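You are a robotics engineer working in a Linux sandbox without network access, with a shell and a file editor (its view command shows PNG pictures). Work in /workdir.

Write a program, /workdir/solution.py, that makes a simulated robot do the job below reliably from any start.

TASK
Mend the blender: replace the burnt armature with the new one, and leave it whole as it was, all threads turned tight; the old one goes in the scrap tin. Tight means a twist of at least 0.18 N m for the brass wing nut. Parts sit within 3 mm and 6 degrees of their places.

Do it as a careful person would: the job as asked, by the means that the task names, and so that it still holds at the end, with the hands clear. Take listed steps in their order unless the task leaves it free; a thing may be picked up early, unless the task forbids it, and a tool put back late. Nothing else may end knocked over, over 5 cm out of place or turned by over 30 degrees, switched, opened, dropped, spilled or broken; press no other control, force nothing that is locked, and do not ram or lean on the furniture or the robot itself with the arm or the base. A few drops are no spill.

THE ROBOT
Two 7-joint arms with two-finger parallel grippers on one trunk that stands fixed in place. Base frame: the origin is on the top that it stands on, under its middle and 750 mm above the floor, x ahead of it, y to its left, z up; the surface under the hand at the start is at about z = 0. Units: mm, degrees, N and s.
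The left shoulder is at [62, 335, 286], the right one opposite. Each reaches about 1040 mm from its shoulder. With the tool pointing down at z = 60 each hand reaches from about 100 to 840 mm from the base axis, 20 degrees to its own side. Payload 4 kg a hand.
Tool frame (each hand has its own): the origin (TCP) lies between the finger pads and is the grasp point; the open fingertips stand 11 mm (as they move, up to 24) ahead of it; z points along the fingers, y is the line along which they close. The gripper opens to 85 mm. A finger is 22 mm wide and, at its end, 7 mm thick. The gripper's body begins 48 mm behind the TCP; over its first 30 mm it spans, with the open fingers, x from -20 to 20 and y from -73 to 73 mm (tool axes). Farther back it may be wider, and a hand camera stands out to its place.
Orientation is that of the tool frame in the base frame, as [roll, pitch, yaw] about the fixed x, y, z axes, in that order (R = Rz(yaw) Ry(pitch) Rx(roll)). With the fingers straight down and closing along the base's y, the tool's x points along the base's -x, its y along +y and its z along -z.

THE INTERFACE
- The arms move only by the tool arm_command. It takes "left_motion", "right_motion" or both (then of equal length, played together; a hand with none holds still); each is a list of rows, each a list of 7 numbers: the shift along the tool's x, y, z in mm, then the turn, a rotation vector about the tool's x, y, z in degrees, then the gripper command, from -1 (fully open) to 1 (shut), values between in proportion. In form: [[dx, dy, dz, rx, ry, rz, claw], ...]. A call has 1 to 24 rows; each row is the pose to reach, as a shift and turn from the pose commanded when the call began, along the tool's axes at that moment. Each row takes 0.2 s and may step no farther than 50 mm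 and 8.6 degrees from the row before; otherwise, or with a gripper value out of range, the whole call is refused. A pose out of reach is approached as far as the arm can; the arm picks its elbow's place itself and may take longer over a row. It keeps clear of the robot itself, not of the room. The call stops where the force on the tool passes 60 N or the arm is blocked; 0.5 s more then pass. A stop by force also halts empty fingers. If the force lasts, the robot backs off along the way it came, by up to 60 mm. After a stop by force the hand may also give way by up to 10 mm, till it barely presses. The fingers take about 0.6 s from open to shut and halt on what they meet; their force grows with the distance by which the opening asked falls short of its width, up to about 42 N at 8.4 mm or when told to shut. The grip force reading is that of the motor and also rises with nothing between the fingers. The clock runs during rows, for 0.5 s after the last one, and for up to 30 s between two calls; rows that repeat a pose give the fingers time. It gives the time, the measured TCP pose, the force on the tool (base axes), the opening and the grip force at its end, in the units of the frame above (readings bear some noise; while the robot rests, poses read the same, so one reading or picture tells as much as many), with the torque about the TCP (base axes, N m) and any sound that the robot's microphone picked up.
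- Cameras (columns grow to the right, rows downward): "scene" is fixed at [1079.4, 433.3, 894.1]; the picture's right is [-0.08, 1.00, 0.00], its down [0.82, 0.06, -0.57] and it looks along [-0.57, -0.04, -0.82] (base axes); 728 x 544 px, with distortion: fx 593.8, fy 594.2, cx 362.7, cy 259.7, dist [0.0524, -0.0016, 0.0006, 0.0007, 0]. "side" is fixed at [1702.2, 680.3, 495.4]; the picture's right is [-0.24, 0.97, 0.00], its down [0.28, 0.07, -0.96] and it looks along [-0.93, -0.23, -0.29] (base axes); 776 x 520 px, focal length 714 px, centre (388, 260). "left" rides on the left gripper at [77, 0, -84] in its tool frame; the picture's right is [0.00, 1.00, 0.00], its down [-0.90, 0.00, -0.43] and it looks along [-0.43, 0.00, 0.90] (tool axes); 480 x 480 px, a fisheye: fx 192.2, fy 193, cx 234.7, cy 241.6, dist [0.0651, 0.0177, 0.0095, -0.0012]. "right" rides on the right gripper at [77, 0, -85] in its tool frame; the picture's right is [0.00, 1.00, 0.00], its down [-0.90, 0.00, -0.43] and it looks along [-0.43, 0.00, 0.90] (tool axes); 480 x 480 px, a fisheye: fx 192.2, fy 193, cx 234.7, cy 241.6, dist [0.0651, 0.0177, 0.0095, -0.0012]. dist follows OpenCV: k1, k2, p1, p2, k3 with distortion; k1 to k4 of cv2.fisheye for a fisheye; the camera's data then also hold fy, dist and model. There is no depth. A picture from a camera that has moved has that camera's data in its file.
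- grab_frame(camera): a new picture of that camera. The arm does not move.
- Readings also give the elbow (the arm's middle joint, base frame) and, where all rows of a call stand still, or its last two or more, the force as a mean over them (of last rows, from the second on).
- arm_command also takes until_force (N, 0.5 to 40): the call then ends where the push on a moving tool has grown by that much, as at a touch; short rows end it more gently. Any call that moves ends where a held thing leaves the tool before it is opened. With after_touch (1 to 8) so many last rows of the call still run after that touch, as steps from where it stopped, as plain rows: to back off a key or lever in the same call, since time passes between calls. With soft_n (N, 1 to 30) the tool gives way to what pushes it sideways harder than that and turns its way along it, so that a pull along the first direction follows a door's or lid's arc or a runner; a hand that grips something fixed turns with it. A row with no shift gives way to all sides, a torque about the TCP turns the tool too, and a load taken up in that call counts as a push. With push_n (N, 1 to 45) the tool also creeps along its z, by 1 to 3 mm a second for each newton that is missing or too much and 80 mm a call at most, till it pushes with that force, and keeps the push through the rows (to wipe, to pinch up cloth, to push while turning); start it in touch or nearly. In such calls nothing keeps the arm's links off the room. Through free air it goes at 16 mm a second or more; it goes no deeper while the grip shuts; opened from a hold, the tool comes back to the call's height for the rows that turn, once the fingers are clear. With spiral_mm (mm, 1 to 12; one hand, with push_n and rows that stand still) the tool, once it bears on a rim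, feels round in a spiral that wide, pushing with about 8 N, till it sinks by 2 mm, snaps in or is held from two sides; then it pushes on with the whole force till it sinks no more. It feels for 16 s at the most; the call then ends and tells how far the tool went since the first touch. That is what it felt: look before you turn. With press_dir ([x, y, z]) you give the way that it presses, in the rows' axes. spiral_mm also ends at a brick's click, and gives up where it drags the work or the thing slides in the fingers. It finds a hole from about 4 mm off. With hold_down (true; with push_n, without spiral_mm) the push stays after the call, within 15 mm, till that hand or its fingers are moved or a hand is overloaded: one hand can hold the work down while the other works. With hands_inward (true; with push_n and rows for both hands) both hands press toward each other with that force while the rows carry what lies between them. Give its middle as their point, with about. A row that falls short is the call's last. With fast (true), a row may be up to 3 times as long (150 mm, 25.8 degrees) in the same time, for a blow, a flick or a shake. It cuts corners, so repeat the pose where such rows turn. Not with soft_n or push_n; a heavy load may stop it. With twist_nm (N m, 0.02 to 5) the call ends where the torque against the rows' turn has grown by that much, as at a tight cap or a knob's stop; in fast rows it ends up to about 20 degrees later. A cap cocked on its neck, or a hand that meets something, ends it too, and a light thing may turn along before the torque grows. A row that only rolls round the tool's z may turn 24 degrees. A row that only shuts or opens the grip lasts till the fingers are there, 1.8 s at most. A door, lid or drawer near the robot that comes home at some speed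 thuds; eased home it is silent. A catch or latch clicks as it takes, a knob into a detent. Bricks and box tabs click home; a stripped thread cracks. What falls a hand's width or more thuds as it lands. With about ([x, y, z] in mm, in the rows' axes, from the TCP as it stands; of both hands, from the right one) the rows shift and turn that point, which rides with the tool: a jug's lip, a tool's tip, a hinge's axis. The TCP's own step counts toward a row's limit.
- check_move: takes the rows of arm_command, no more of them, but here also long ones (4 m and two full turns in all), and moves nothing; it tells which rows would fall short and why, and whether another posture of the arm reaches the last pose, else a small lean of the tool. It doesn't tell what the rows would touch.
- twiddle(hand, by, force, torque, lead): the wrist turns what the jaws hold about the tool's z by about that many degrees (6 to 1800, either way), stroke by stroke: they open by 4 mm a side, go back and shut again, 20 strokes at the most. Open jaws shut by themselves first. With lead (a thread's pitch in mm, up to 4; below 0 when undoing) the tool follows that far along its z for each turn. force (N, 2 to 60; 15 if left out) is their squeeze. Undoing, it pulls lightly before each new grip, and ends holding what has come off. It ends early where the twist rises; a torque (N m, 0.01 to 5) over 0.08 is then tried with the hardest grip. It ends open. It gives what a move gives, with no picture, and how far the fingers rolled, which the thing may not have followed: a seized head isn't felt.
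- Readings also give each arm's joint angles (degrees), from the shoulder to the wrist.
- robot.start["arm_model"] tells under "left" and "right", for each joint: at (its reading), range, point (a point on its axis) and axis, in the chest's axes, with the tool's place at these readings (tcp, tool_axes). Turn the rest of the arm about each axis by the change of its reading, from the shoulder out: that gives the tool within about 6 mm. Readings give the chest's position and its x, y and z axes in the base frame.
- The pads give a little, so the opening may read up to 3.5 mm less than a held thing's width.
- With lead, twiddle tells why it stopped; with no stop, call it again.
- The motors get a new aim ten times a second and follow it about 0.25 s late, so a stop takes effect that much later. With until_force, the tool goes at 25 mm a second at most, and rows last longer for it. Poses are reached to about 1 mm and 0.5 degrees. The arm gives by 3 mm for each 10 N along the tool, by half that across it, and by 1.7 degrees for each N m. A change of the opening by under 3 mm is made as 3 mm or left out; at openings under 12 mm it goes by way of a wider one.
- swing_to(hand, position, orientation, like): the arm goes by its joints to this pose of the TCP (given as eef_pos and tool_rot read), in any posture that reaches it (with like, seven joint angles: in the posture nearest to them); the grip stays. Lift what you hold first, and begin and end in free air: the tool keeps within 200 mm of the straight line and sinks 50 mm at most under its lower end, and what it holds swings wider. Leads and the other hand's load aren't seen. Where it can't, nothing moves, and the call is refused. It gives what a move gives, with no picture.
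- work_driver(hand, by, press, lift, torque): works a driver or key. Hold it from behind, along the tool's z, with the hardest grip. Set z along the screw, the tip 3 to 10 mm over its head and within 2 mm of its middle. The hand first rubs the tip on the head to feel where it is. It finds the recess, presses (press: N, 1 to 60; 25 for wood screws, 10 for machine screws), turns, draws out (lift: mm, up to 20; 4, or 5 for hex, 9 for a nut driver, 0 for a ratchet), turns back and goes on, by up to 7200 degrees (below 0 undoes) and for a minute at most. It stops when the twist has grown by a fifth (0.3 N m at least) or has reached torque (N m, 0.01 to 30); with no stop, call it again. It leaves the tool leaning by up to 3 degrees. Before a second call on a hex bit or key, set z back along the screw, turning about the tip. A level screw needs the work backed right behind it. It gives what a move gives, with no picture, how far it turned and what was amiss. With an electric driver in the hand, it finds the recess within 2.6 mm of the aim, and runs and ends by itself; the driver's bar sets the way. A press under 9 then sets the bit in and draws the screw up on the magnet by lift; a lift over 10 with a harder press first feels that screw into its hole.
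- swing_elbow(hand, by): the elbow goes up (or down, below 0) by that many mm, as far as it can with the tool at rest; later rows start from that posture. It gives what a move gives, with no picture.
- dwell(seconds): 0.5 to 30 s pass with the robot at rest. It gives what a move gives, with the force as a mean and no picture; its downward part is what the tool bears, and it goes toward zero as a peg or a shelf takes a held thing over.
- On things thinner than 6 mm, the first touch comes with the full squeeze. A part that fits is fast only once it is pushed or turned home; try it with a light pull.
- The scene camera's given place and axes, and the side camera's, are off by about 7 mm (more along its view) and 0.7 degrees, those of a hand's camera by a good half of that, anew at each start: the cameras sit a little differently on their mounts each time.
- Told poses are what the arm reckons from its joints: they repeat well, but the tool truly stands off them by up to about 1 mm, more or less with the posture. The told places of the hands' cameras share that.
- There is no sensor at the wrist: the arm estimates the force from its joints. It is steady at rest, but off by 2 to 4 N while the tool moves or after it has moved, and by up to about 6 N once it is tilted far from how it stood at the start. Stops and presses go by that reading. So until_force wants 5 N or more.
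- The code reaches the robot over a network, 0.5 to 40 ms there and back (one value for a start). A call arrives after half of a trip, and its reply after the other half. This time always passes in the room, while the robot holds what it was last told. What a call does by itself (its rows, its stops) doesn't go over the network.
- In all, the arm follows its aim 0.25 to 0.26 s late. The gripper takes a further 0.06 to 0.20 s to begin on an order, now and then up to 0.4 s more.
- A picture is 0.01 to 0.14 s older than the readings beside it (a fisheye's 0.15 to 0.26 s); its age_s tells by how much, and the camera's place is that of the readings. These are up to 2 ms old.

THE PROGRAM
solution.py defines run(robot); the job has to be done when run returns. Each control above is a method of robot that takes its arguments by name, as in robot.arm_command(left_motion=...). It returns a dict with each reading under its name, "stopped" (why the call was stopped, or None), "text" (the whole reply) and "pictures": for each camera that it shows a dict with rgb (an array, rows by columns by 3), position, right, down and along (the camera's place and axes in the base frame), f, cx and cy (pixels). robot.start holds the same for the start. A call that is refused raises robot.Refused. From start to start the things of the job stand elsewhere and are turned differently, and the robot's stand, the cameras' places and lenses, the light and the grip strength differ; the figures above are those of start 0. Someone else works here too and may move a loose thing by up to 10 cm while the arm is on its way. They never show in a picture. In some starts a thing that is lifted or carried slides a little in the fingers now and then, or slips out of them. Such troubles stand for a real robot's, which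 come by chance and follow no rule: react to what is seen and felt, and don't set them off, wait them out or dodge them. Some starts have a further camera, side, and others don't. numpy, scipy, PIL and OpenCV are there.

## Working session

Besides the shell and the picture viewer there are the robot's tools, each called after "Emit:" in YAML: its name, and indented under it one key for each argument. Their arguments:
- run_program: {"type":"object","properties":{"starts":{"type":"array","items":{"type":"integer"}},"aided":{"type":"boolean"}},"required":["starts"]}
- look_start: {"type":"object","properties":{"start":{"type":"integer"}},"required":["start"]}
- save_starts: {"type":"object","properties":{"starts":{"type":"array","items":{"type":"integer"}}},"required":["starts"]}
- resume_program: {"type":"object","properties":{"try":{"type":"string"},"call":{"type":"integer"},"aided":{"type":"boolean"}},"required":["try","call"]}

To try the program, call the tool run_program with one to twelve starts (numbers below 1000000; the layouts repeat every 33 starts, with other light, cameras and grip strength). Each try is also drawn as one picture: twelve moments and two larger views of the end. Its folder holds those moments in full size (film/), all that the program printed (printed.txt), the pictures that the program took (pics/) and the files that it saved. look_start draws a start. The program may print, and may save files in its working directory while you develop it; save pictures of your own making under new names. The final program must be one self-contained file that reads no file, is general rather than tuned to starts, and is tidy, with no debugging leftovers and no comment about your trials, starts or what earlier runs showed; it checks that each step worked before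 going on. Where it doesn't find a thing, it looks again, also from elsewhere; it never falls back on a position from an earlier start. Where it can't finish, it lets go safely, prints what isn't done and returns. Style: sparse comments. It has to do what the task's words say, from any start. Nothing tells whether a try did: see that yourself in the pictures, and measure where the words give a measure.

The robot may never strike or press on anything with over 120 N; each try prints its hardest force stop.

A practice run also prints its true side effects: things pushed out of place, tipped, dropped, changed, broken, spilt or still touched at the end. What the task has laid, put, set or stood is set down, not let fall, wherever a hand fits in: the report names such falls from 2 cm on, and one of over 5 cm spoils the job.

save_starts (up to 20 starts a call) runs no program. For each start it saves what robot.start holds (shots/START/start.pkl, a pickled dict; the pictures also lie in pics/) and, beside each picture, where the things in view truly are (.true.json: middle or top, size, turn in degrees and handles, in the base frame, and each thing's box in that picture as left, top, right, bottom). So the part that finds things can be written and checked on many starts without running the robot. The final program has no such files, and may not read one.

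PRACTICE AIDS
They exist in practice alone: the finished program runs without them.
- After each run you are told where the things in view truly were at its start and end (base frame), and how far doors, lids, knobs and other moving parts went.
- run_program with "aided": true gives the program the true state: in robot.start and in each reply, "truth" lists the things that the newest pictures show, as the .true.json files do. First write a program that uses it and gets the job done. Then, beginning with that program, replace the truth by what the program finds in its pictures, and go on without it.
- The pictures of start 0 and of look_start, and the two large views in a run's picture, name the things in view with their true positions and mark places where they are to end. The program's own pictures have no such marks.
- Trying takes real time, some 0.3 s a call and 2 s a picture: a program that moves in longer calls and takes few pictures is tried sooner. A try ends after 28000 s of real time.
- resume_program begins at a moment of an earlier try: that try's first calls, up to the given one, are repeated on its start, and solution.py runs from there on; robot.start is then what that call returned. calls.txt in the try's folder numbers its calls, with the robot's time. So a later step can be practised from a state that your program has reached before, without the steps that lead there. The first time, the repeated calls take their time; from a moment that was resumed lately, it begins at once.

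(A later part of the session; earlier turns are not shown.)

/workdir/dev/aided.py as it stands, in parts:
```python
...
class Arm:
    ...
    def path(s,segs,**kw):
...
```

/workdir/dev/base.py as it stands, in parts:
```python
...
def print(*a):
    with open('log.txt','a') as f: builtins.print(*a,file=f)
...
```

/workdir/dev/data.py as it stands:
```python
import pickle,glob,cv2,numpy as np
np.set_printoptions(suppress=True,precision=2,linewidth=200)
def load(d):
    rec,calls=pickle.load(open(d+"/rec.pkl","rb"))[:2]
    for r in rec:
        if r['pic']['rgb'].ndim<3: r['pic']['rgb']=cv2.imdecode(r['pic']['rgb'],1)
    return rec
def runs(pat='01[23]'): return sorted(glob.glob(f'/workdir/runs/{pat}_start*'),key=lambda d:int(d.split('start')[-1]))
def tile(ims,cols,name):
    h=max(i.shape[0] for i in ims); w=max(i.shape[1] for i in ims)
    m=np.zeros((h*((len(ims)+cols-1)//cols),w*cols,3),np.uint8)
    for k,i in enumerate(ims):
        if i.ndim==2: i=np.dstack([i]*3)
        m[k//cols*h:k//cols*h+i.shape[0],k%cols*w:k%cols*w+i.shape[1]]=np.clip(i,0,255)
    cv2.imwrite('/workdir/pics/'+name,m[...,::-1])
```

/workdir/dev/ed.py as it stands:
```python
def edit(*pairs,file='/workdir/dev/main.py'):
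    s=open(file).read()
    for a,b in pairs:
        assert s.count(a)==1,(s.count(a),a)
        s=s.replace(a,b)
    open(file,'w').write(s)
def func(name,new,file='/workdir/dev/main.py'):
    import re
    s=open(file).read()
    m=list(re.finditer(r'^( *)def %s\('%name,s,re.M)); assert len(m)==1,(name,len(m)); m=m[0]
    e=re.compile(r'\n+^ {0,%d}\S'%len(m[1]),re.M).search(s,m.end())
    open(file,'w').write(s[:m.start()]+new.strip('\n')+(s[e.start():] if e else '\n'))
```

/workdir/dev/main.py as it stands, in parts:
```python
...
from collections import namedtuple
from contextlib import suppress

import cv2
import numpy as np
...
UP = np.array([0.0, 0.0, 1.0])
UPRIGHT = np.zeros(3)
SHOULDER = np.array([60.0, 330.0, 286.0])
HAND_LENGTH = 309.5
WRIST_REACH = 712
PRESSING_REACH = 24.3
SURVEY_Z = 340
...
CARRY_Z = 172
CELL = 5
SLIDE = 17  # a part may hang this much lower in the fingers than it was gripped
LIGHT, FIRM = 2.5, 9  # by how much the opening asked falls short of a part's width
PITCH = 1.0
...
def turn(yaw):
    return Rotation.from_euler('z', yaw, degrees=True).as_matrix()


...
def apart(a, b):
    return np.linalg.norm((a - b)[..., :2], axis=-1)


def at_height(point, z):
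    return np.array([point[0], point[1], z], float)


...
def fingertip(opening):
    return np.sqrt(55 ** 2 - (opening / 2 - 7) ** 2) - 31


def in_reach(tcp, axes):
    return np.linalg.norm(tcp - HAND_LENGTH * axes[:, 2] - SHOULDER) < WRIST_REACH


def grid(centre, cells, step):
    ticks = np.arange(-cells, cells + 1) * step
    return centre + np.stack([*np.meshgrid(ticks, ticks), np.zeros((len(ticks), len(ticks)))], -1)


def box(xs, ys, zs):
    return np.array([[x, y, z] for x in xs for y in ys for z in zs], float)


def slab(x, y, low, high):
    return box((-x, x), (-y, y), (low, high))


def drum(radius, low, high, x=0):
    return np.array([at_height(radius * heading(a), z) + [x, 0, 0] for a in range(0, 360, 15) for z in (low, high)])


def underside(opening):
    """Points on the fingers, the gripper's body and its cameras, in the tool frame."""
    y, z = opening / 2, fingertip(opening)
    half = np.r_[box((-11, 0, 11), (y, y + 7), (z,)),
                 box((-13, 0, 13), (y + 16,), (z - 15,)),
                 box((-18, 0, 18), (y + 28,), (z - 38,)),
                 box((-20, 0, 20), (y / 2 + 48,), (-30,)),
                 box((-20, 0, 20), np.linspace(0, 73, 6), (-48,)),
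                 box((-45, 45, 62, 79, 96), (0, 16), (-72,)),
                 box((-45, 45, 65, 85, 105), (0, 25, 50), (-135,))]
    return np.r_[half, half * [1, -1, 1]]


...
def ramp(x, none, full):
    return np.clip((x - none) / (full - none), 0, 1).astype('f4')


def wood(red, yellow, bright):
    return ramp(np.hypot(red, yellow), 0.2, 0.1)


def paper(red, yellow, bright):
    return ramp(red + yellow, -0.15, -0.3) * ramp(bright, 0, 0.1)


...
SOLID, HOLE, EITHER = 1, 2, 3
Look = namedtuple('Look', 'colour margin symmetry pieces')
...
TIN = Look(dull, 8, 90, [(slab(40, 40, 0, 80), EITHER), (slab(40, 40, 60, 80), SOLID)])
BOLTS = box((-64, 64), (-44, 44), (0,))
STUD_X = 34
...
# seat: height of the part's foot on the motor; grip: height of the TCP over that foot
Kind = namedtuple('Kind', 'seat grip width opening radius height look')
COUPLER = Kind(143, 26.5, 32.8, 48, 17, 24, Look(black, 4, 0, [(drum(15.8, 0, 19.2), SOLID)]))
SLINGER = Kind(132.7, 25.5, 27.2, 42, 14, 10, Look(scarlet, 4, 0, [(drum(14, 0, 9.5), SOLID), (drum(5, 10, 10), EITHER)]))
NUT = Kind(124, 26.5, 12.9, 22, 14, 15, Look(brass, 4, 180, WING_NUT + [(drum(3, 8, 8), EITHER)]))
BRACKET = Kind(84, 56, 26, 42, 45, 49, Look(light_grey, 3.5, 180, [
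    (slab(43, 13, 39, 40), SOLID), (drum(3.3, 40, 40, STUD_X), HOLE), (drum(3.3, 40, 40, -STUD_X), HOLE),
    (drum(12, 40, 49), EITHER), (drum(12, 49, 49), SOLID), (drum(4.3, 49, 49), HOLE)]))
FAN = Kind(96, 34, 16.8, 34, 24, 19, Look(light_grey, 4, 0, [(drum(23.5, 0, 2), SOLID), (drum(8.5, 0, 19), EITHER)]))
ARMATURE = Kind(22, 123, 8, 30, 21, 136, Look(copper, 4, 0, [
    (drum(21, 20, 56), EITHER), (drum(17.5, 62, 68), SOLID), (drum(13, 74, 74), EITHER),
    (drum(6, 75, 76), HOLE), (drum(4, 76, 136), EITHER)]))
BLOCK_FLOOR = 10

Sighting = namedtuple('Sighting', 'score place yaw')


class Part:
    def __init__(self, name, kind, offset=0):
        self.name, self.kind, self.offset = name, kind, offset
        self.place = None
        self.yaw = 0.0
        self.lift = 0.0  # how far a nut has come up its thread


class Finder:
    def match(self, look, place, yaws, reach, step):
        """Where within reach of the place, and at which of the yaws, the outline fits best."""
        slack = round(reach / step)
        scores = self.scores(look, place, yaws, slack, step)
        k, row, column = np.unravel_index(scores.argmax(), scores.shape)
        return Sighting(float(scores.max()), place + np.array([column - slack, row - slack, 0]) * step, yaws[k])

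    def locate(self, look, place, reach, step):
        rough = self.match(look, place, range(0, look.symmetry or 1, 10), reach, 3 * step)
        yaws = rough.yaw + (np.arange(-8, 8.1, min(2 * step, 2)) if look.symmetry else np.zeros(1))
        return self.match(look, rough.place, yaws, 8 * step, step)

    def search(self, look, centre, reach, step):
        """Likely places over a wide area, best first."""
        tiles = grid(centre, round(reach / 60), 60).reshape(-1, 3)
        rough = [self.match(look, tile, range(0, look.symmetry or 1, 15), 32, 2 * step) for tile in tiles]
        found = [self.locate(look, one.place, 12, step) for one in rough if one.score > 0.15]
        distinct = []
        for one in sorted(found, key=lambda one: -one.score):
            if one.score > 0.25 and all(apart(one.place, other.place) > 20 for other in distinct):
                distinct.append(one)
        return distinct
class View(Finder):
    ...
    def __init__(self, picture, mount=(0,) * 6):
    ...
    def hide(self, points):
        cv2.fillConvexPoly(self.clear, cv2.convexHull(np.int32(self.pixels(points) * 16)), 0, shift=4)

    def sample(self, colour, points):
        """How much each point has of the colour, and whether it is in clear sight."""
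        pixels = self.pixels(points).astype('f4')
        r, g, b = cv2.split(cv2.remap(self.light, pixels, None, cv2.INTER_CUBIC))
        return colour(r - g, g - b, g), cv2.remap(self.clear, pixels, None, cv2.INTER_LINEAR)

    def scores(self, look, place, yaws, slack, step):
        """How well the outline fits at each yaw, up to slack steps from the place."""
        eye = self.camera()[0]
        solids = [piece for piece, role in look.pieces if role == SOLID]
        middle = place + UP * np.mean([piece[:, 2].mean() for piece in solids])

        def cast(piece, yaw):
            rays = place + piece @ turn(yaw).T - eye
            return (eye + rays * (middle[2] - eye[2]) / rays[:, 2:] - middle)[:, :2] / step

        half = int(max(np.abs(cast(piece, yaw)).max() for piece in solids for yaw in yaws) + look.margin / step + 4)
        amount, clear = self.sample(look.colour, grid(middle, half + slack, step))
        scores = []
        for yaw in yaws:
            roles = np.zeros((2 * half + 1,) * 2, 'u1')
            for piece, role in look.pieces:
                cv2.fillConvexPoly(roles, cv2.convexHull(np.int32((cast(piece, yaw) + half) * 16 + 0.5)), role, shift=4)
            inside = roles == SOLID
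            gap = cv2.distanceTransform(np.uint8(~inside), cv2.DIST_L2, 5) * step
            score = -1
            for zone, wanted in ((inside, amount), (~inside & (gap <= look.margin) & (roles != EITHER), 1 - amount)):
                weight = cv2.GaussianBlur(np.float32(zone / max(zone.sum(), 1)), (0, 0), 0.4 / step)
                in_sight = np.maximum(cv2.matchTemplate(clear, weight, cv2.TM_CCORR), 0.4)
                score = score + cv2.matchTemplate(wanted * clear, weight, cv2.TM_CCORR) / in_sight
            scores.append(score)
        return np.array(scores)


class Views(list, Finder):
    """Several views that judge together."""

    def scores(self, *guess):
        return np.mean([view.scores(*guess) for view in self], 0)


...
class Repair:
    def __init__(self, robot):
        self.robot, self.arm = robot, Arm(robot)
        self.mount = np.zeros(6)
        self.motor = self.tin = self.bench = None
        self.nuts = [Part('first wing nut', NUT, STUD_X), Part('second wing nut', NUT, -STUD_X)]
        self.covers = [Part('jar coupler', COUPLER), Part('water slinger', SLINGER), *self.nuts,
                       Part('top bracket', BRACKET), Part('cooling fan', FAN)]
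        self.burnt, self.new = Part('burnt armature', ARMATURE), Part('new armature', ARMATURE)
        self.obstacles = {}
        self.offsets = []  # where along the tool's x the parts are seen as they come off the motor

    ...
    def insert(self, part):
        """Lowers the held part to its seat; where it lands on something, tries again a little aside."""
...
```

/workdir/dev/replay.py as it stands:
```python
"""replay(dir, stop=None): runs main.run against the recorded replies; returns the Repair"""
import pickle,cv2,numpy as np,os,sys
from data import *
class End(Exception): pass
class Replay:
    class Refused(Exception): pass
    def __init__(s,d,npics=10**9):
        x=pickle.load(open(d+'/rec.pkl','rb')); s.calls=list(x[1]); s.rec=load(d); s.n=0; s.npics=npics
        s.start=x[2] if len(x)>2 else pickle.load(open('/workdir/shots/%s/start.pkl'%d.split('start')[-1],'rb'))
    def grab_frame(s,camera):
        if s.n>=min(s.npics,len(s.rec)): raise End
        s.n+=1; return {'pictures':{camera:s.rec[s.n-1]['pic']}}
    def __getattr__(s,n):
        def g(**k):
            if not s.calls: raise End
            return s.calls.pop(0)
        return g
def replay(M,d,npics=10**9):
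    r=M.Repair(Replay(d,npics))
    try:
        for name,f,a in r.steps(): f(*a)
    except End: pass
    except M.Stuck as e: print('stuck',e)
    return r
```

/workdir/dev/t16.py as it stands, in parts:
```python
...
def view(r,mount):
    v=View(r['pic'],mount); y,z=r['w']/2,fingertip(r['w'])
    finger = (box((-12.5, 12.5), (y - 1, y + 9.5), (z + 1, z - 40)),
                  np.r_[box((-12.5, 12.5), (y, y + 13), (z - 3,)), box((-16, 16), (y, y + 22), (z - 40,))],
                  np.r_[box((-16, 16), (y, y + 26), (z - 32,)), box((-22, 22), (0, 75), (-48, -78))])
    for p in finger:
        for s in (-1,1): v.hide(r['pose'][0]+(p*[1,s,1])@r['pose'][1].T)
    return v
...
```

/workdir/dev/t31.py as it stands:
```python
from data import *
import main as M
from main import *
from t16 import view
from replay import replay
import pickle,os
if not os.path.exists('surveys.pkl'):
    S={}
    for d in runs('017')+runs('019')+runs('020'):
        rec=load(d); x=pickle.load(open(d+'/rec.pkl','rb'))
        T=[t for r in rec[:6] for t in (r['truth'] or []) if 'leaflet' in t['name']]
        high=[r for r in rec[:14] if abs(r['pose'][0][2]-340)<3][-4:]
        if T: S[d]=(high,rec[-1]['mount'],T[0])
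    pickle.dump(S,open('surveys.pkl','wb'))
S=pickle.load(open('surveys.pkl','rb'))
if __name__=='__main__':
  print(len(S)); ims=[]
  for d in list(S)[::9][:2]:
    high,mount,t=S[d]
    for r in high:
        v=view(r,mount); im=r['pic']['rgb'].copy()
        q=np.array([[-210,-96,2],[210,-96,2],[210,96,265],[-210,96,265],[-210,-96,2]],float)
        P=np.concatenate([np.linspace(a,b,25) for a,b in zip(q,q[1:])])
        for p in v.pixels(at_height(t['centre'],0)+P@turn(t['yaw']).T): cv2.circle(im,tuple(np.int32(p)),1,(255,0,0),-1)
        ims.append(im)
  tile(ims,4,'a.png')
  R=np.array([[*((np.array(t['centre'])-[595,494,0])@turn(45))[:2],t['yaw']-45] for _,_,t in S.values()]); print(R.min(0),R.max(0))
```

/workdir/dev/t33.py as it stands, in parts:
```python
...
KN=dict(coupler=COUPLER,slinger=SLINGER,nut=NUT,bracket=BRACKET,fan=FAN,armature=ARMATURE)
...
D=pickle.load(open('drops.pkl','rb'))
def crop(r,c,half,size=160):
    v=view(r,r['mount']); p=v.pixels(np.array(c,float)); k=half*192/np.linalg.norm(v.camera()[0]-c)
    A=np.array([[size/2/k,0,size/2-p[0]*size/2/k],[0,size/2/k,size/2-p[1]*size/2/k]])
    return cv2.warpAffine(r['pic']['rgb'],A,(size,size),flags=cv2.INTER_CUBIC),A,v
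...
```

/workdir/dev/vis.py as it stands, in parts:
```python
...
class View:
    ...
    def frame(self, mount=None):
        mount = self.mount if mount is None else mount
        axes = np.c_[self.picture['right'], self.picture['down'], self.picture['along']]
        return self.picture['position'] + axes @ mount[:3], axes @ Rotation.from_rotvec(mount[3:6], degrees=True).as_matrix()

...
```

```bash
cd /workdir/dev && cat > /tmp/e.py <<'E'
import sys; sys.path.insert(0,'/workdir/dev')
from ed import *
edit(("from contextlib import suppress\n","from contextlib import suppress\nfrom itertools import chain, islice, product\n"),
("CELL = 5\n","CELL = 5\nMAX_LEAN = 62  # with the camera on top, the gripper's body then still clears the bench\n"),
("""    return np.linalg.norm(tcp - HAND_LENGTH * axes[:, 2] - SHOULDER) < WRIST_REACH
""","""    return WRIST_NEAR < np.linalg.norm(tcp - HAND_LENGTH * axes[:, 2] - SHOULDER) < WRIST_REACH
"""),
("WRIST_REACH = 712\n","WRIST_NEAR, WRIST_REACH = 215, 712\n"),
("""                 box((-45, 45, 65, 85, 105), (0, 25, 50), (-135,))]
""","""                 box((-45, 45, 65, 85, 105), (0, 25, 50), (-135,)),
                 box((-50, 0, 50), (0, 50), range(-170, -360, -35))]
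"""),
("Points on the fingers, the gripper's body and its cameras, in the tool frame.","Points on the fingers, the gripper's body, its camera and the wrist, in the tool frame."),
("""    return ramp(red + yellow, -0.15, -0.3) * ramp(bright, 0, 0.1)
""","""    return (ramp(red + yellow, -0.15, -0.3) * ramp(bright, 0, 0.1) + 1 - wood(red, yellow, bright)) / 2
"""),
("""def paper(""","""def not_wood(red, yellow, bright):
    return 1 - wood(red, yellow, bright)


def paper("""),
("""BOLTS = box""","""SHEET = np.array([[x, 193 * up - 96.5, 265 * up] for up in (0, 0.42, 1) for x in (-210, 210)])
LEAFLET = Look(paper, 25, 360, [(SHEET, EITHER), (SHEET[:4], SOLID)])
BOLTS = box"""),
("Kind = namedtuple('Kind', 'seat grip width opening radius height look')","Kind = namedtuple('Kind', 'seat grip width opening radius height look tilt lean foot', defaults=(0, 0, UPRIGHT))"),
("Kind(132.7, 25.5, 27.2,","Kind(132.7, 25.5, 28,"),
("""BLOCK_FLOOR = 10
""",'''BLOCK_FLOOR = 10


def toppled(colour, pieces, tilts, lean, handle, depth, width, rolls=(0,)):
    """The ways in which a part lies when tilted about y, each as a kind of its own.

    The fingers close along y, at the height handle of the part's axis, and reach past it by depth;
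    they have to take it with that lean to turn it upright.
    """
    kinds = []
    for tilt, roll in product(tilts, rolls):
        axes = Rotation.from_euler('zy', [90 + roll, tilt], degrees=True).as_matrix()
        points = np.concatenate([piece for piece, _ in pieces]) @ axes.T
        foot = -at_height(handle * axes[:, 2], points[:, 2].min())
        look = Look(colour, 3.5, 360, [(piece @ axes.T + foot, role) for piece, role in pieces])
        grip = foot[2] + handle * axes[2, 2] - depth + fingertip(width)
        radius = np.ptp(points[:, 1]) / 2
        kinds.append(Kind(None, grip, width, width + 16, radius, np.ptp(points[:, 2]), look, tilt, lean, foot))
    return kinds


LOOSE_NUT = [(drum(6.6, 0, 8), SOLID)] + [
    (np.array([[s * x, y, z] for x, z in ((4.5, 7), (12.5, 4.3), (14.7, 13), (6.7, 15.5)) for y in (-1.6, 1.6)]), SOLID)
    for s in (-1, 1)]
FALLEN_COUPLER = toppled(black, [(drum(15, 17, 24), EITHER), (drum(16, 0, 18), SOLID)], (-90, -180), -30, 10, 6, 32.6)
FALLEN_SLINGER = toppled(scarlet, [(drum(14, 0, 10), SOLID)], (-90,), -30, 5, 5, 28)
FALLEN_NUT = (toppled(brass, LOOSE_NUT, (-90,), 0, 10, 6, 28, rolls=(-20, 0, 20))
              + toppled(brass, LOOSE_NUT, (-128, -180), 0, 10, 6, 28))
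FALLEN_BRACKET = toppled(light_grey, [(slab(43, 13, 36, 40), SOLID), (drum(11.5, 33, 49), SOLID)]
                         + [(drum(6.5, 0, 36, x), SOLID) for x in (-STUD_X, STUD_X)], (-80,), -22, 51, 7, 24)
FALLEN_FAN = toppled(light_grey, [(drum(17, 2, 9), EITHER), (drum(23.5, 0, 2), SOLID), (drum(8.4, 0, 19), SOLID)],
                     (-139, -180), -30, 1, 8, 47)
FALLEN_ARMATURE = toppled(not_wood, [(drum(4, 0, 136), SOLID), (np.r_[drum(20, 28, 62), drum(14, 17, 73)], SOLID)],
                          (90,), 58, 86, 10, 8)
'''),
("""    def __init__(self, name, kind, offset=0):
        self.name, self.kind, self.offset = name, kind, offset
        self.place = None
""","""    def __init__(self, name, kind, fallen, offset=0):
        self.name, self.kind, self.fallen, self.offset = name, kind, fallen, offset
        self.rest = kind  # the way it stands or lies
        self.place = None
"""),
("""its thread

""","""its thread

    def outline(self, yaw):
        points = np.concatenate([piece for piece, _ in self.rest.look.pieces]) @ turn(yaw).T
        return points * [1, 1, 0] + self.rest.height * UP

"""),
("""        scores = self.scores(look, place, yaws, slack, step)
""","""        hits, in_sight = self.evidence(look, place, yaws, slack, step)
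        scores = np.sum(hits / np.maximum(in_sight, 0.4), 0) - 1
"""),
('''    def scores(self, look, place, yaws, slack, step):
        """How well the outline fits at each yaw, up to slack steps from the place."""
''','''    def evidence(self, look, place, yaws, slack, step):
        """The shares of the outline and of its margin that look right, and that are in sight, by yaw and shift."""
'''),
("""        scores = []
        for yaw in yaws:
""","""        shares = np.zeros((2, 2, len(yaws), 2 * slack + 1, 2 * slack + 1), 'f4')
        for k, yaw in enumerate(yaws):
"""),
("""            score = -1
            for zone, wanted in ((inside, amount), (~inside & (gap <= look.margin) & (roles != EITHER), 1 - amount)):
""","""            margin = ~inside & (gap <= look.margin) & (roles != EITHER)
            for z, (zone, wanted) in enumerate([(inside, amount), (margin, 1 - amount)]):
"""),
("""                in_sight = np.maximum(cv2.matchTemplate(clear, weight, cv2.TM_CCORR), 0.4)
                score = score + cv2.matchTemplate(wanted * clear, weight, cv2.TM_CCORR) / in_sight
            scores.append(score)
        return np.array(scores)
""","""                shares[:, z, k] = [cv2.matchTemplate(layer, weight, cv2.TM_CCORR) for layer in (wanted * clear, clear)]
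        return shares
"""),
("def scores(self, *guess):\n        return np.mean([view.scores(*guess)","def evidence(self, *guess):\n        return np.mean([view.evidence(*guess)"),
("NUT, STUD_X), Part('second wing nut', NUT, -STUD_X)]","NUT, FALLEN_NUT, STUD_X), Part('second wing nut', NUT, FALLEN_NUT, -STUD_X)]"),
("""[Part('jar coupler', COUPLER), Part('water slinger', SLINGER), *self.nuts,
                       Part('top bracket', BRACKET), Part('cooling fan', FAN)]
        self.burnt, self.new = Part('burnt armature', ARMATURE), Part('new armature', ARMATURE)
""","""[Part('jar coupler', COUPLER, FALLEN_COUPLER), Part('water slinger', SLINGER, FALLEN_SLINGER),
                       *self.nuts, Part('top bracket', BRACKET, FALLEN_BRACKET), Part('cooling fan', FAN, FALLEN_FAN)]
        self.burnt, self.new = (Part(age + ' armature', ARMATURE, FALLEN_ARMATURE) for age in ('burnt', 'new'))
"""))
E
python /tmp/e.py; cat > t34.py <<'E'
from t33 import *
import sys,time
FN=dict(coupler=FALLEN_COUPLER,slinger=FALLEN_SLINGER,nut=FALLEN_NUT,bracket=FALLEN_BRACKET,fan=FALLEN_FAN,armature=FALLEN_ARMATURE)
def views(x):
    V=Views(view(r,r['mount']) for r in x['round']); m=x['motor']
    for v in V:
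        for p in (slab(48,38,36,86),slab(45,14,84,135)): v.hide(at_height(m['centre'],0)+p@turn(m['yaw']).T)
    return V
if __name__=='__main__':
  for i,x in enumerate(D):
    k=x['name'].split()[-1]
    if len(sys.argv)>1 and k not in sys.argv[1:]: continue
    V=views(x); c=np.array(x['t']['centre']); t0=time.time()
    R=[(V.locate(r.look,at_height(c,f)+[6,-5,0],45 if k=='armature' else 35,0.5),r) for r in [KN[k]]+FN[k] for f in ((0,8) if apart(c,np.array(x['motor']['centre']))<100 else (0,))]
    R.sort(key=lambda a:-a[0].score); o,r=R[0]
    cen=o.place+turn(o.yaw)@(r.foot+KN[k].height/2*np.array([np.sin(np.radians(r.tilt)),0,np.cos(np.radians(r.tilt))]))
    opp=V.match(r.look,o.place,o.yaw+180+np.arange(-10,11,5),15,0.5).score
    print(i,k,x['t']['tilt'],'z',c[2],'|',' '.join('%d@%d:%.2f'%(r.tilt,o.place[2],o.score) for o,r in R[:4]),'| opp %.2f'%opp,(cen-c).round(1),'%.1fs'%(time.time()-t0))
E
python t34.py
```

```text
0 coupler 87 z 16.0 | -90@0:0.67 -180@0:0.58 0@0:0.57 | opp 0.66 [0.5 0.2 0. ] 0.7s
1 nut 180 z 8.0 | -180@0:0.51 0@0:0.50 -128@0:0.44 -90@0:0.39 | opp 0.51 [-1.   0.5 -0. ] 1.6s
2 nut 180 z 8.0 | -180@0:0.46 0@0:0.45 -128@0:0.41 -90@0:0.37 | opp 0.45 [-0.5  0.5  0. ] 1.6s
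3 bracket 80 z 11.0 | -80@0:0.63 0@0:0.26 | opp 0.09 [ 1.   0.3 -0.2] 2.4s
4 fan 139 z 12.0 | -139@0:0.75 -180@0:0.68 0@0:0.59 | opp 0.59 [-0.4  0.2  0.7] 0.8s
5 armature 90 z 20.0 | 90@0:0.72 90@8:0.51 0@8:0.04 0@0:0.03 | opp 0.12 [-0.   0.6 -0. ] 4.2s
6 armature 90 z 20.0 | 90@0:0.45 0@0:0.18 | opp 0.22 [ 0.4  0.9 -0. ] 2.3s
7 coupler 90 z 16.0 | -90@0:0.62 -90@8:0.46 0@0:0.41 -180@0:0.41 | opp 0.34 [-1.4  0.6  0. ] 1.2s
8 slinger 90 z 13.0 | -90@0:0.76 0@0:0.44 | opp 0.76 [ 0.  -0.5  1. ] 0.3s
9 nut 0 z 8.0 | -180@0:0.36 0@0:0.36 -128@0:0.34 -90@0:0.31 | opp 0.36 [-0.5 -1.5  0. ] 1.5s
10 nut 128 z 6.0 | -128@0:0.70 -90@0:0.61 -90@0:0.61 -90@0:0.60 | opp 0.41 [ 0.1 -0.6  0.2] 1.6s
11 bracket 80 z 11.0 | -80@0:0.66 0@0:0.19 | opp 0.15 [-0.4 -1.5 -0.2] 2.4s
12 fan 0 z 10.0 | 0@0:0.81 -139@0:0.46 -180@0:0.43 | opp 0.81 [ 1.  -0.5 -0.5] 1.4s
13 armature 90 z 20.0 | 90@0:0.74 0@0:0.12 | opp 0.06 [-0.2 -0.1 -0. ] 2.6s
14 armature 90 z 20.0 | 90@0:0.48 0@0:0.17 | opp 0.16 [44.3 33.5 -0. ] 2.4s
15 coupler 90 z 16.0 | -90@0:0.68 0@0:0.58 -180@0:0.57 | opp 0.65 [0.6 0.9 0. ] 0.7s
16 coupler 87 z 16.0 | -90@0:0.73 -180@0:0.63 0@0:0.62 | opp 0.71 [-0.1 -0.5 -0. ] 0.7s
17 slinger 180 z 5.0 | 0@0:0.80 0@8:0.56 -90@0:0.44 -90@8:0.32 | opp 0.80 [0. 0. 0.] 0.6s
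18 nut 128 z 6.0 | -128@0:0.70 -90@0:0.58 -90@0:0.57 -90@0:0.57 | opp 0.42 [0.5 0.3 0.2] 1.6s
19 nut 90 z 7.0 | -90@0:0.58 -128@0:0.56 -90@0:0.55 -90@0:0.55 | opp 0.36 [ 0.2 -0.5 -0.4] 1.6s
20 bracket 80 z 11.0 | -80@0:0.67 0@0:0.25 | opp 0.25 [-1.3 -1.1 -0.2] 2.3s
21 fan 139 z 12.0 | -139@0:0.81 -180@0:0.65 0@0:0.43 | opp 0.44 [-0.5  0.   0.7] 1.3s
22 armature 47 z 48.0 | 90@0:0.48 0@0:0.06 | opp 0.23 [ 14.2   1.  -28. ] 2.1s
23 armature 90 z 20.0 | 90@0:0.35 0@0:0.19 | opp 0.19 [-0.3 -0.  -0. ] 2.3s
24 slinger 155 z 10.0 | 0@0:0.78 0@8:0.75 -90@0:0.53 -90@8:0.44 | opp 0.78 [-0.5  0.5 -5. ] 0.6s
25 nut 90 z 6.0 | -90@0:0.63 -90@0:0.60 -128@0:0.57 -90@0:0.53 | opp 0.37 [-0.5  0.1  0.6] 1.5s
26 nut 90 z 6.0 | -90@0:0.61 -90@0:0.60 -128@0:0.60 -90@0:0.59 | opp 0.35 [ 0.2 -1.   0.6] 1.6s
27 bracket 80 z 11.0 | -80@0:0.70 0@0:0.25 | opp 0.14 [ 1.1  0.5 -0.2] 2.3s
28 fan 0 z 10.0 | 0@0:0.86 -139@0:0.45 -180@0:0.41 | opp 0.86 [ 0.   0.  -0.5] 1.4s
29 armature 90 z 20.0 | 90@0:0.58 0@0:0.24 | opp -0.01 [31.8 31.3 -0. ] 2.3s
30 armature 90 z 20.0 | 90@0:0.66 0@0:0.21 | opp 0.03 [-0.5 -0.4 -0. ] 2.5s
31 slinger 0 z 5.0 | 0@0:0.78 -90@0:0.48 | opp 0.78 [0. 0. 0.] 0.3s
32 nut 90 z 6.0 | -90@0:0.51 -128@0:0.51 -90@0:0.49 -90@0:0.49 | opp 0.35 [-0.4 -0.4  0.6] 1.5s
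33 nut 20 z 10.0 | -180@0:0.55 0@0:0.52 -128@0:0.46 0@8:0.45 | opp 0.55 [ 0.  0. -2.] 2.8s
34 bracket 80 z 11.0 | -80@0:0.61 0@0:0.17 | opp 0.04 [-0.7  0.5 -0.2] 2.2s
35 fan 0 z 10.0 | 0@0:0.77 -180@0:0.60 -139@0:0.55 | opp 0.77 [-0.5 -0.5 -0.5] 0.9s
36 armature 90 z 20.0 | 90@0:0.45 0@0:0.01 | opp 0.22 [ 0.9  0.7 -0. ] 2.5s
37 armature 90 z 20.0 | 90@0:0.62 0@0:0.19 | opp 0.06 [-0.3 -0.7  0. ] 2.3s
38 coupler 180 z 12.0 | -90@0:0.41 0@0:0.39 -180@0:0.37 | opp 0.37 [-3.3  1.4  4. ] 0.6s
39 slinger 0 z 5.0 | 0@0:0.70 -90@0:0.41 | opp 0.70 [-0.5 -0.5  0. ] 0.3s
40 nut 142 z 23.0 | 0@0:0.00 0@8:0.00 -180@0:0.00 -90@0:0.00 | opp 0.00 [ 40.  -20.5 -15.5] 3.3s
41 bracket 80 z 11.0 | -80@0:0.68 0@0:0.24 | opp 0.07 [-1.2  1.3 -0.2] 2.2s
42 fan 139 z 12.0 | -139@0:0.81 -180@0:0.73 0@0:0.62 | opp 0.60 [0.6 1.1 0.7] 1.2s
43 armature 90 z 20.0 | 90@0:0.51 0@0:0.00 | opp 0.22 [-0.2  1.2 -0. ] 2.3s
44 armature 90 z 20.0 | 90@0:0.67 0@0:0.20 | opp 0.06 [-0.2 -1.1 -0. ] 2.2s
45 slinger 180 z 5.0 | 0@0:0.80 0@8:0.53 -90@0:0.45 -90@8:0.33 | opp 0.80 [-0.5  0.5  0. ] 0.6s
46 nut 90 z 6.0 | -90@0:0.59 -90@0:0.56 -128@0:0.56 -90@0:0.50 | opp 0.37 [0.2 0.  0.6] 1.5s
47 nut 0 z 16.0 | 0@8:0.52 -90@8:0.52 -180@0:0.49 -90@8:0.48 | opp 0.52 [-0.5  0.5 -0.5] 3.1s
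48 bracket 0 z 24.0 | 0@0:0.68 -80@0:0.16 | opp 0.68 [-0.5 -0.5  0.5] 2.2s
49 fan 0 z 10.0 | 0@0:0.85 -139@0:0.46 -180@0:0.43 | opp 0.85 [ 0.5 -0.5 -0.5] 1.3s
50 armature 90 z 20.0 | 90@0:0.70 0@0:0.01 | opp 0.06 [-1.  -0.1 -0. ] 2.3s
```

```bash
cd /workdir/dev && python - <<'E'
from t33 import *
ims=[]
for d in runs('020')[4:7]:
    rec=load(d); r=[r for r in rec if 'pick jar' in r['tag']]
    if r: r=r[0]; ims.append(crop(r,[t for t in r['truth'] if 'coupler' in t['name']][0]['centre'],22,250)[0])
for i in (7,15,16,38): ims.append(crop(D[i]['near'][1],D[i]['t']['centre'],22,250)[0])
for i,j in ((14,0),(29,0),(23,0),(36,0),(43,1),(22,1)): ims.append(crop(D[i]['round'][j],D[i]['t']['centre'],100,250)[0])
tile(ims,6,'a.png')
E
```

```text
(no output)
```

View /workdir/pics/a.png

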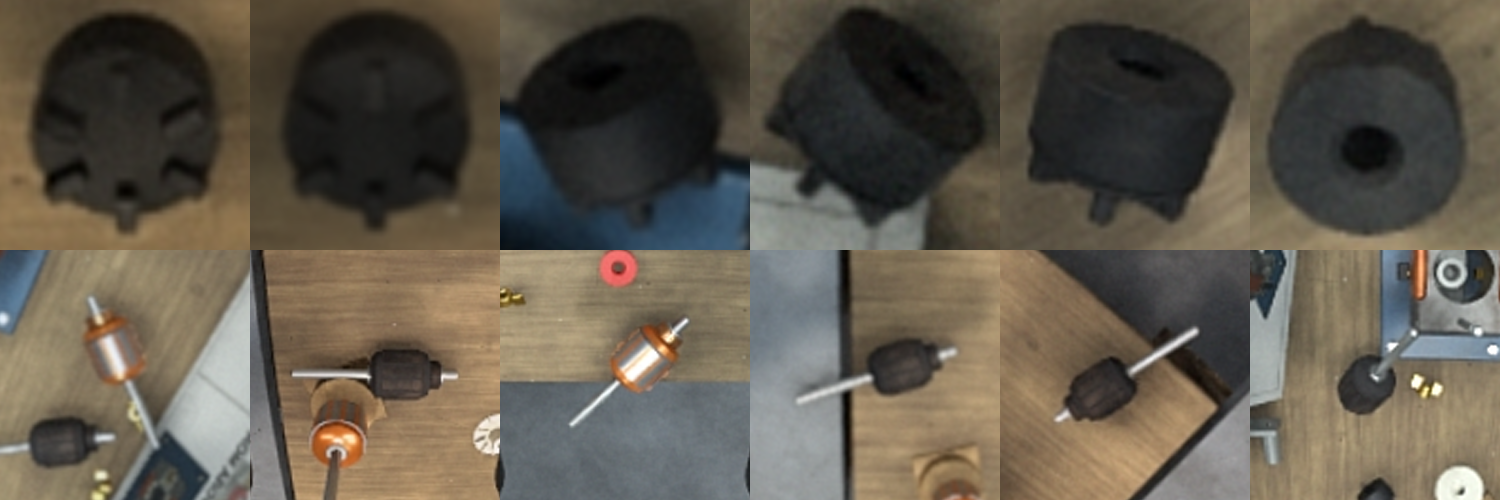

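```bash
cd /workdir/dev && cat > /tmp/e.py <<'E'
import sys; sys.path.insert(0,'/workdir/dev')
from ed import *
edit(("    return 1 - wood(red, yellow, bright)\n","    return 1 - wood(red, yellow, bright) * ramp(bright, -1.1, -0.6)\n"),
("""FALLEN_COUPLER = toppled(black, [(drum(15, 17, 24), EITHER), (drum(16, 0, 18), SOLID)], (-90, -180), -30, 10, 6, 32.6)
""","""LOOSE_COUPLER = [(drum(16, 0, 18), SOLID)] + [
    (box((8, 15.5), (-1.5, 1.5), (18, 24)) @ turn(yaw), SOLID) for yaw in range(0, 360, 60)]
FALLEN_COUPLER = toppled(black, LOOSE_COUPLER, (0, -90, -180), -30, 10, 6, 32.6, rolls=(-20, 0, 20))
"""),
("(drum(14, 0, 10), SOLID)], (-90,)","(drum(14, 0, 10), SOLID)], (0, -90)"),
("""(toppled(brass, LOOSE_NUT, (-90,), 0, 10, 6, 28, rolls=(-20, 0, 20))
              + toppled(brass, LOOSE_NUT, (-128, -180), 0, 10, 6, 28))""","toppled(brass, LOOSE_NUT, (0, -90, -128, -180), 0, 10, 6, 28, rolls=(-20, 0, 20))"),
("(-80,), -22","(0, -80), -22"),("(-139, -180), -30","(0, -139, -180), -30"),
("    for tilt, roll in product(tilts, rolls):\n","    for tilt, roll in [(tilt, roll) for tilt in tilts for roll in rolls if abs(tilt) == 90 or not roll]:\n"))
E
python /tmp/e.py; sed -i "s/for r in \[KN\[k\]\]+FN\[k\]/for r in FN[k]/; s/for r in x\['round'\]); m=/for r in x['round']+2*x['near']); m=/" t34.py; python t34.py coupler nut armature
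```

```text
0 coupler 87 z 16.0 | -90@0:0.62 -90@0:0.60 -90@0:0.57 -180@0:0.50 | opp 0.57 [0.5 0.2 0. ] 6.3s
1 nut 180 z 8.0 | -180@0:0.66 0@0:0.52 -128@0:0.48 -90@0:0.46 | opp 0.66 [ 0.  0. -0.] 3.2s
2 nut 180 z 8.0 | -180@0:0.63 0@0:0.52 -128@0:0.48 -90@0:0.44 | opp 0.63 [0. 0. 0.] 3.2s
5 armature 90 z 20.0 | 90@0:0.74 90@8:0.51 | opp 0.11 [-0.   0.6 -0. ] 4.1s
6 armature 90 z 20.0 | 90@0:0.42 | opp 0.23 [ 0.4  0.9 -0. ] 2.3s
7 coupler 90 z 16.0 | -90@0:0.43 -90@0:0.43 -90@0:0.43 -180@0:0.41 | opp 0.39 [ 2.4 -1.1 -0.1] 9.8s
9 nut 0 z 8.0 | -180@0:0.36 0@0:0.34 -128@0:0.34 -90@0:0.31 | opp 0.36 [-0.5 -1.5  0. ] 1.7s
10 nut 128 z 6.0 | -128@0:0.70 -90@0:0.61 -90@0:0.61 -90@0:0.60 | opp 0.41 [ 0.1 -0.6  0.2] 1.6s
13 armature 90 z 20.0 | 90@0:0.78 | opp 0.06 [-0.2 -0.1 -0. ] 2.4s
14 armature 90 z 20.0 | 90@0:0.50 | opp 0.16 [43.9 33.7  0. ] 2.4s
15 coupler 90 z 16.0 | -90@0:0.66 -90@0:0.66 -90@0:0.63 0@0:0.61 | opp 0.62 [ 1.2 -0.  -0.1] 4.9s
16 coupler 87 z 16.0 | -90@0:0.78 -90@0:0.75 -90@0:0.73 -180@0:0.68 | opp 0.72 [-0.2  0.  -0.1] 5.5s
18 nut 128 z 6.0 | -128@0:0.74 -90@0:0.61 -90@0:0.60 -90@0:0.58 | opp 0.43 [0.5 0.3 0.2] 3.3s
19 nut 90 z 7.0 | -90@0:0.66 -128@0:0.62 -90@0:0.61 -90@0:0.60 | opp 0.37 [ 0.7 -0.5 -0.4] 3.6s
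22 armature 47 z 48.0 | 90@0:0.50 | opp 0.25 [ 11.2   0.2 -28. ] 2.4s
23 armature 90 z 20.0 | 90@0:0.34 | opp 0.19 [-0.3 -0.5 -0. ] 2.4s
25 nut 90 z 6.0 | -90@0:0.69 -90@0:0.62 -128@0:0.55 -90@0:0.54 | opp 0.34 [-0.5  0.6  0.6] 3.2s
26 nut 90 z 6.0 | -90@0:0.61 -90@0:0.60 -128@0:0.60 -90@0:0.59 | opp 0.35 [ 0.2 -1.   0.6] 1.5s
29 armature 90 z 20.0 | 90@0:0.61 | opp -0.03 [32.1 31.5 -0. ] 2.1s
30 armature 90 z 20.0 | 90@0:0.65 | opp 0.03 [-0.5 -0.4 -0. ] 2.3s
32 nut 90 z 6.0 | -90@0:0.63 -90@0:0.59 -128@0:0.55 -90@0:0.52 | opp 0.36 [ 0.1 -0.4  0.6] 3.2s
33 nut 20 z 10.0 | 0@0:0.55 -180@0:0.55 0@8:0.47 -128@0:0.46 | opp 0.55 [ 0.   0.  -2.5] 3.2s
36 armature 90 z 20.0 | 90@0:0.48 | opp 0.19 [ 0.4  0.2 -0. ] 2.4s
37 armature 90 z 20.0 | 90@0:0.62 | opp 0.06 [-0.3 -0.7  0. ] 2.8s
38 coupler 180 z 12.0 | -180@0:0.61 0@0:0.58 -90@0:0.51 -90@0:0.51 | opp 0.60 [-1.  0.  0.] 5.3s
40 nut 142 z 23.0 | 0@0:0.00 -180@0:0.00 0@8:0.00 -90@0:0.00 | opp 0.00 [ 43.  -33.  -15.5] 3.2s
43 armature 90 z 20.0 | 90@0:0.56 | opp 0.22 [ 0.3  0.2 -0. ] 2.4s
44 armature 90 z 20.0 | 90@0:0.67 | opp 0.05 [-0.2 -1.1 -0. ] 2.4s
46 nut 90 z 6.0 | -90@0:0.66 -90@0:0.59 -128@0:0.58 -90@0:0.52 | opp 0.37 [ 0.8 -0.5  0.6] 2.5s
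47 nut 0 z 16.0 | 0@8:0.56 -90@8:0.52 -180@0:0.49 -90@8:0.48 | opp 0.56 [-0.5  0.  -0.5] 3.4s
50 armature 90 z 20.0 | 90@0:0.72 | opp 0.06 [-0.5 -0.1 -0. ] 2.5s
```

```bash
cd /workdir/dev && python - <<'E'
from t33 import *
from t31 import S
def raw(v,p):
    return [float(np.median(v.sample(f,p)[0])) for f in (lambda r,y,b:2*r+y,lambda r,y,b:r+y+b)]
P=[];C=[]
for d in S:
    rec=load(d)
    for r in rec:
        if 'pick jar' in r['tag'] and r['pose'][0][2]>55 and r['pose'][0][2]<70:
            v=view(r,r['mount']); c=np.array([t for t in r['truth'] if 'coupler' in t['name']][0]['centre'])
            C.append(raw(v,grid(c+6*UP,3,3))); break
    r=S[d][0][0]; v=view(r,S[d][1])
    P.append(min(raw(v,grid(np.array([595,494,8.])+turn(45)@[s*66,0,0],2,2)) for s in (-1,1)))
for i in (0,7,15,16,38):
    for r in D[i]['round'][:1]+D[i]['near'][:1]: C.append(raw(view(r,r['mount']),grid(np.array(D[i]['t']['centre'])+6*UP,3,3)))
for X in (P,C): print(len(X),np.percentile(X,[0,10,50,90,100],axis=0).T)
E
```

```text
36 [[-1.13 -1.1  -1.07 -1.05 -1.02]
 [-0.93 -0.92 -0.85 -0.79 -0.77]]
26 [[-0.61 -0.6  -0.54 -0.51 -0.46]
 [-1.72 -1.66 -1.38 -0.97 -0.93]]
```

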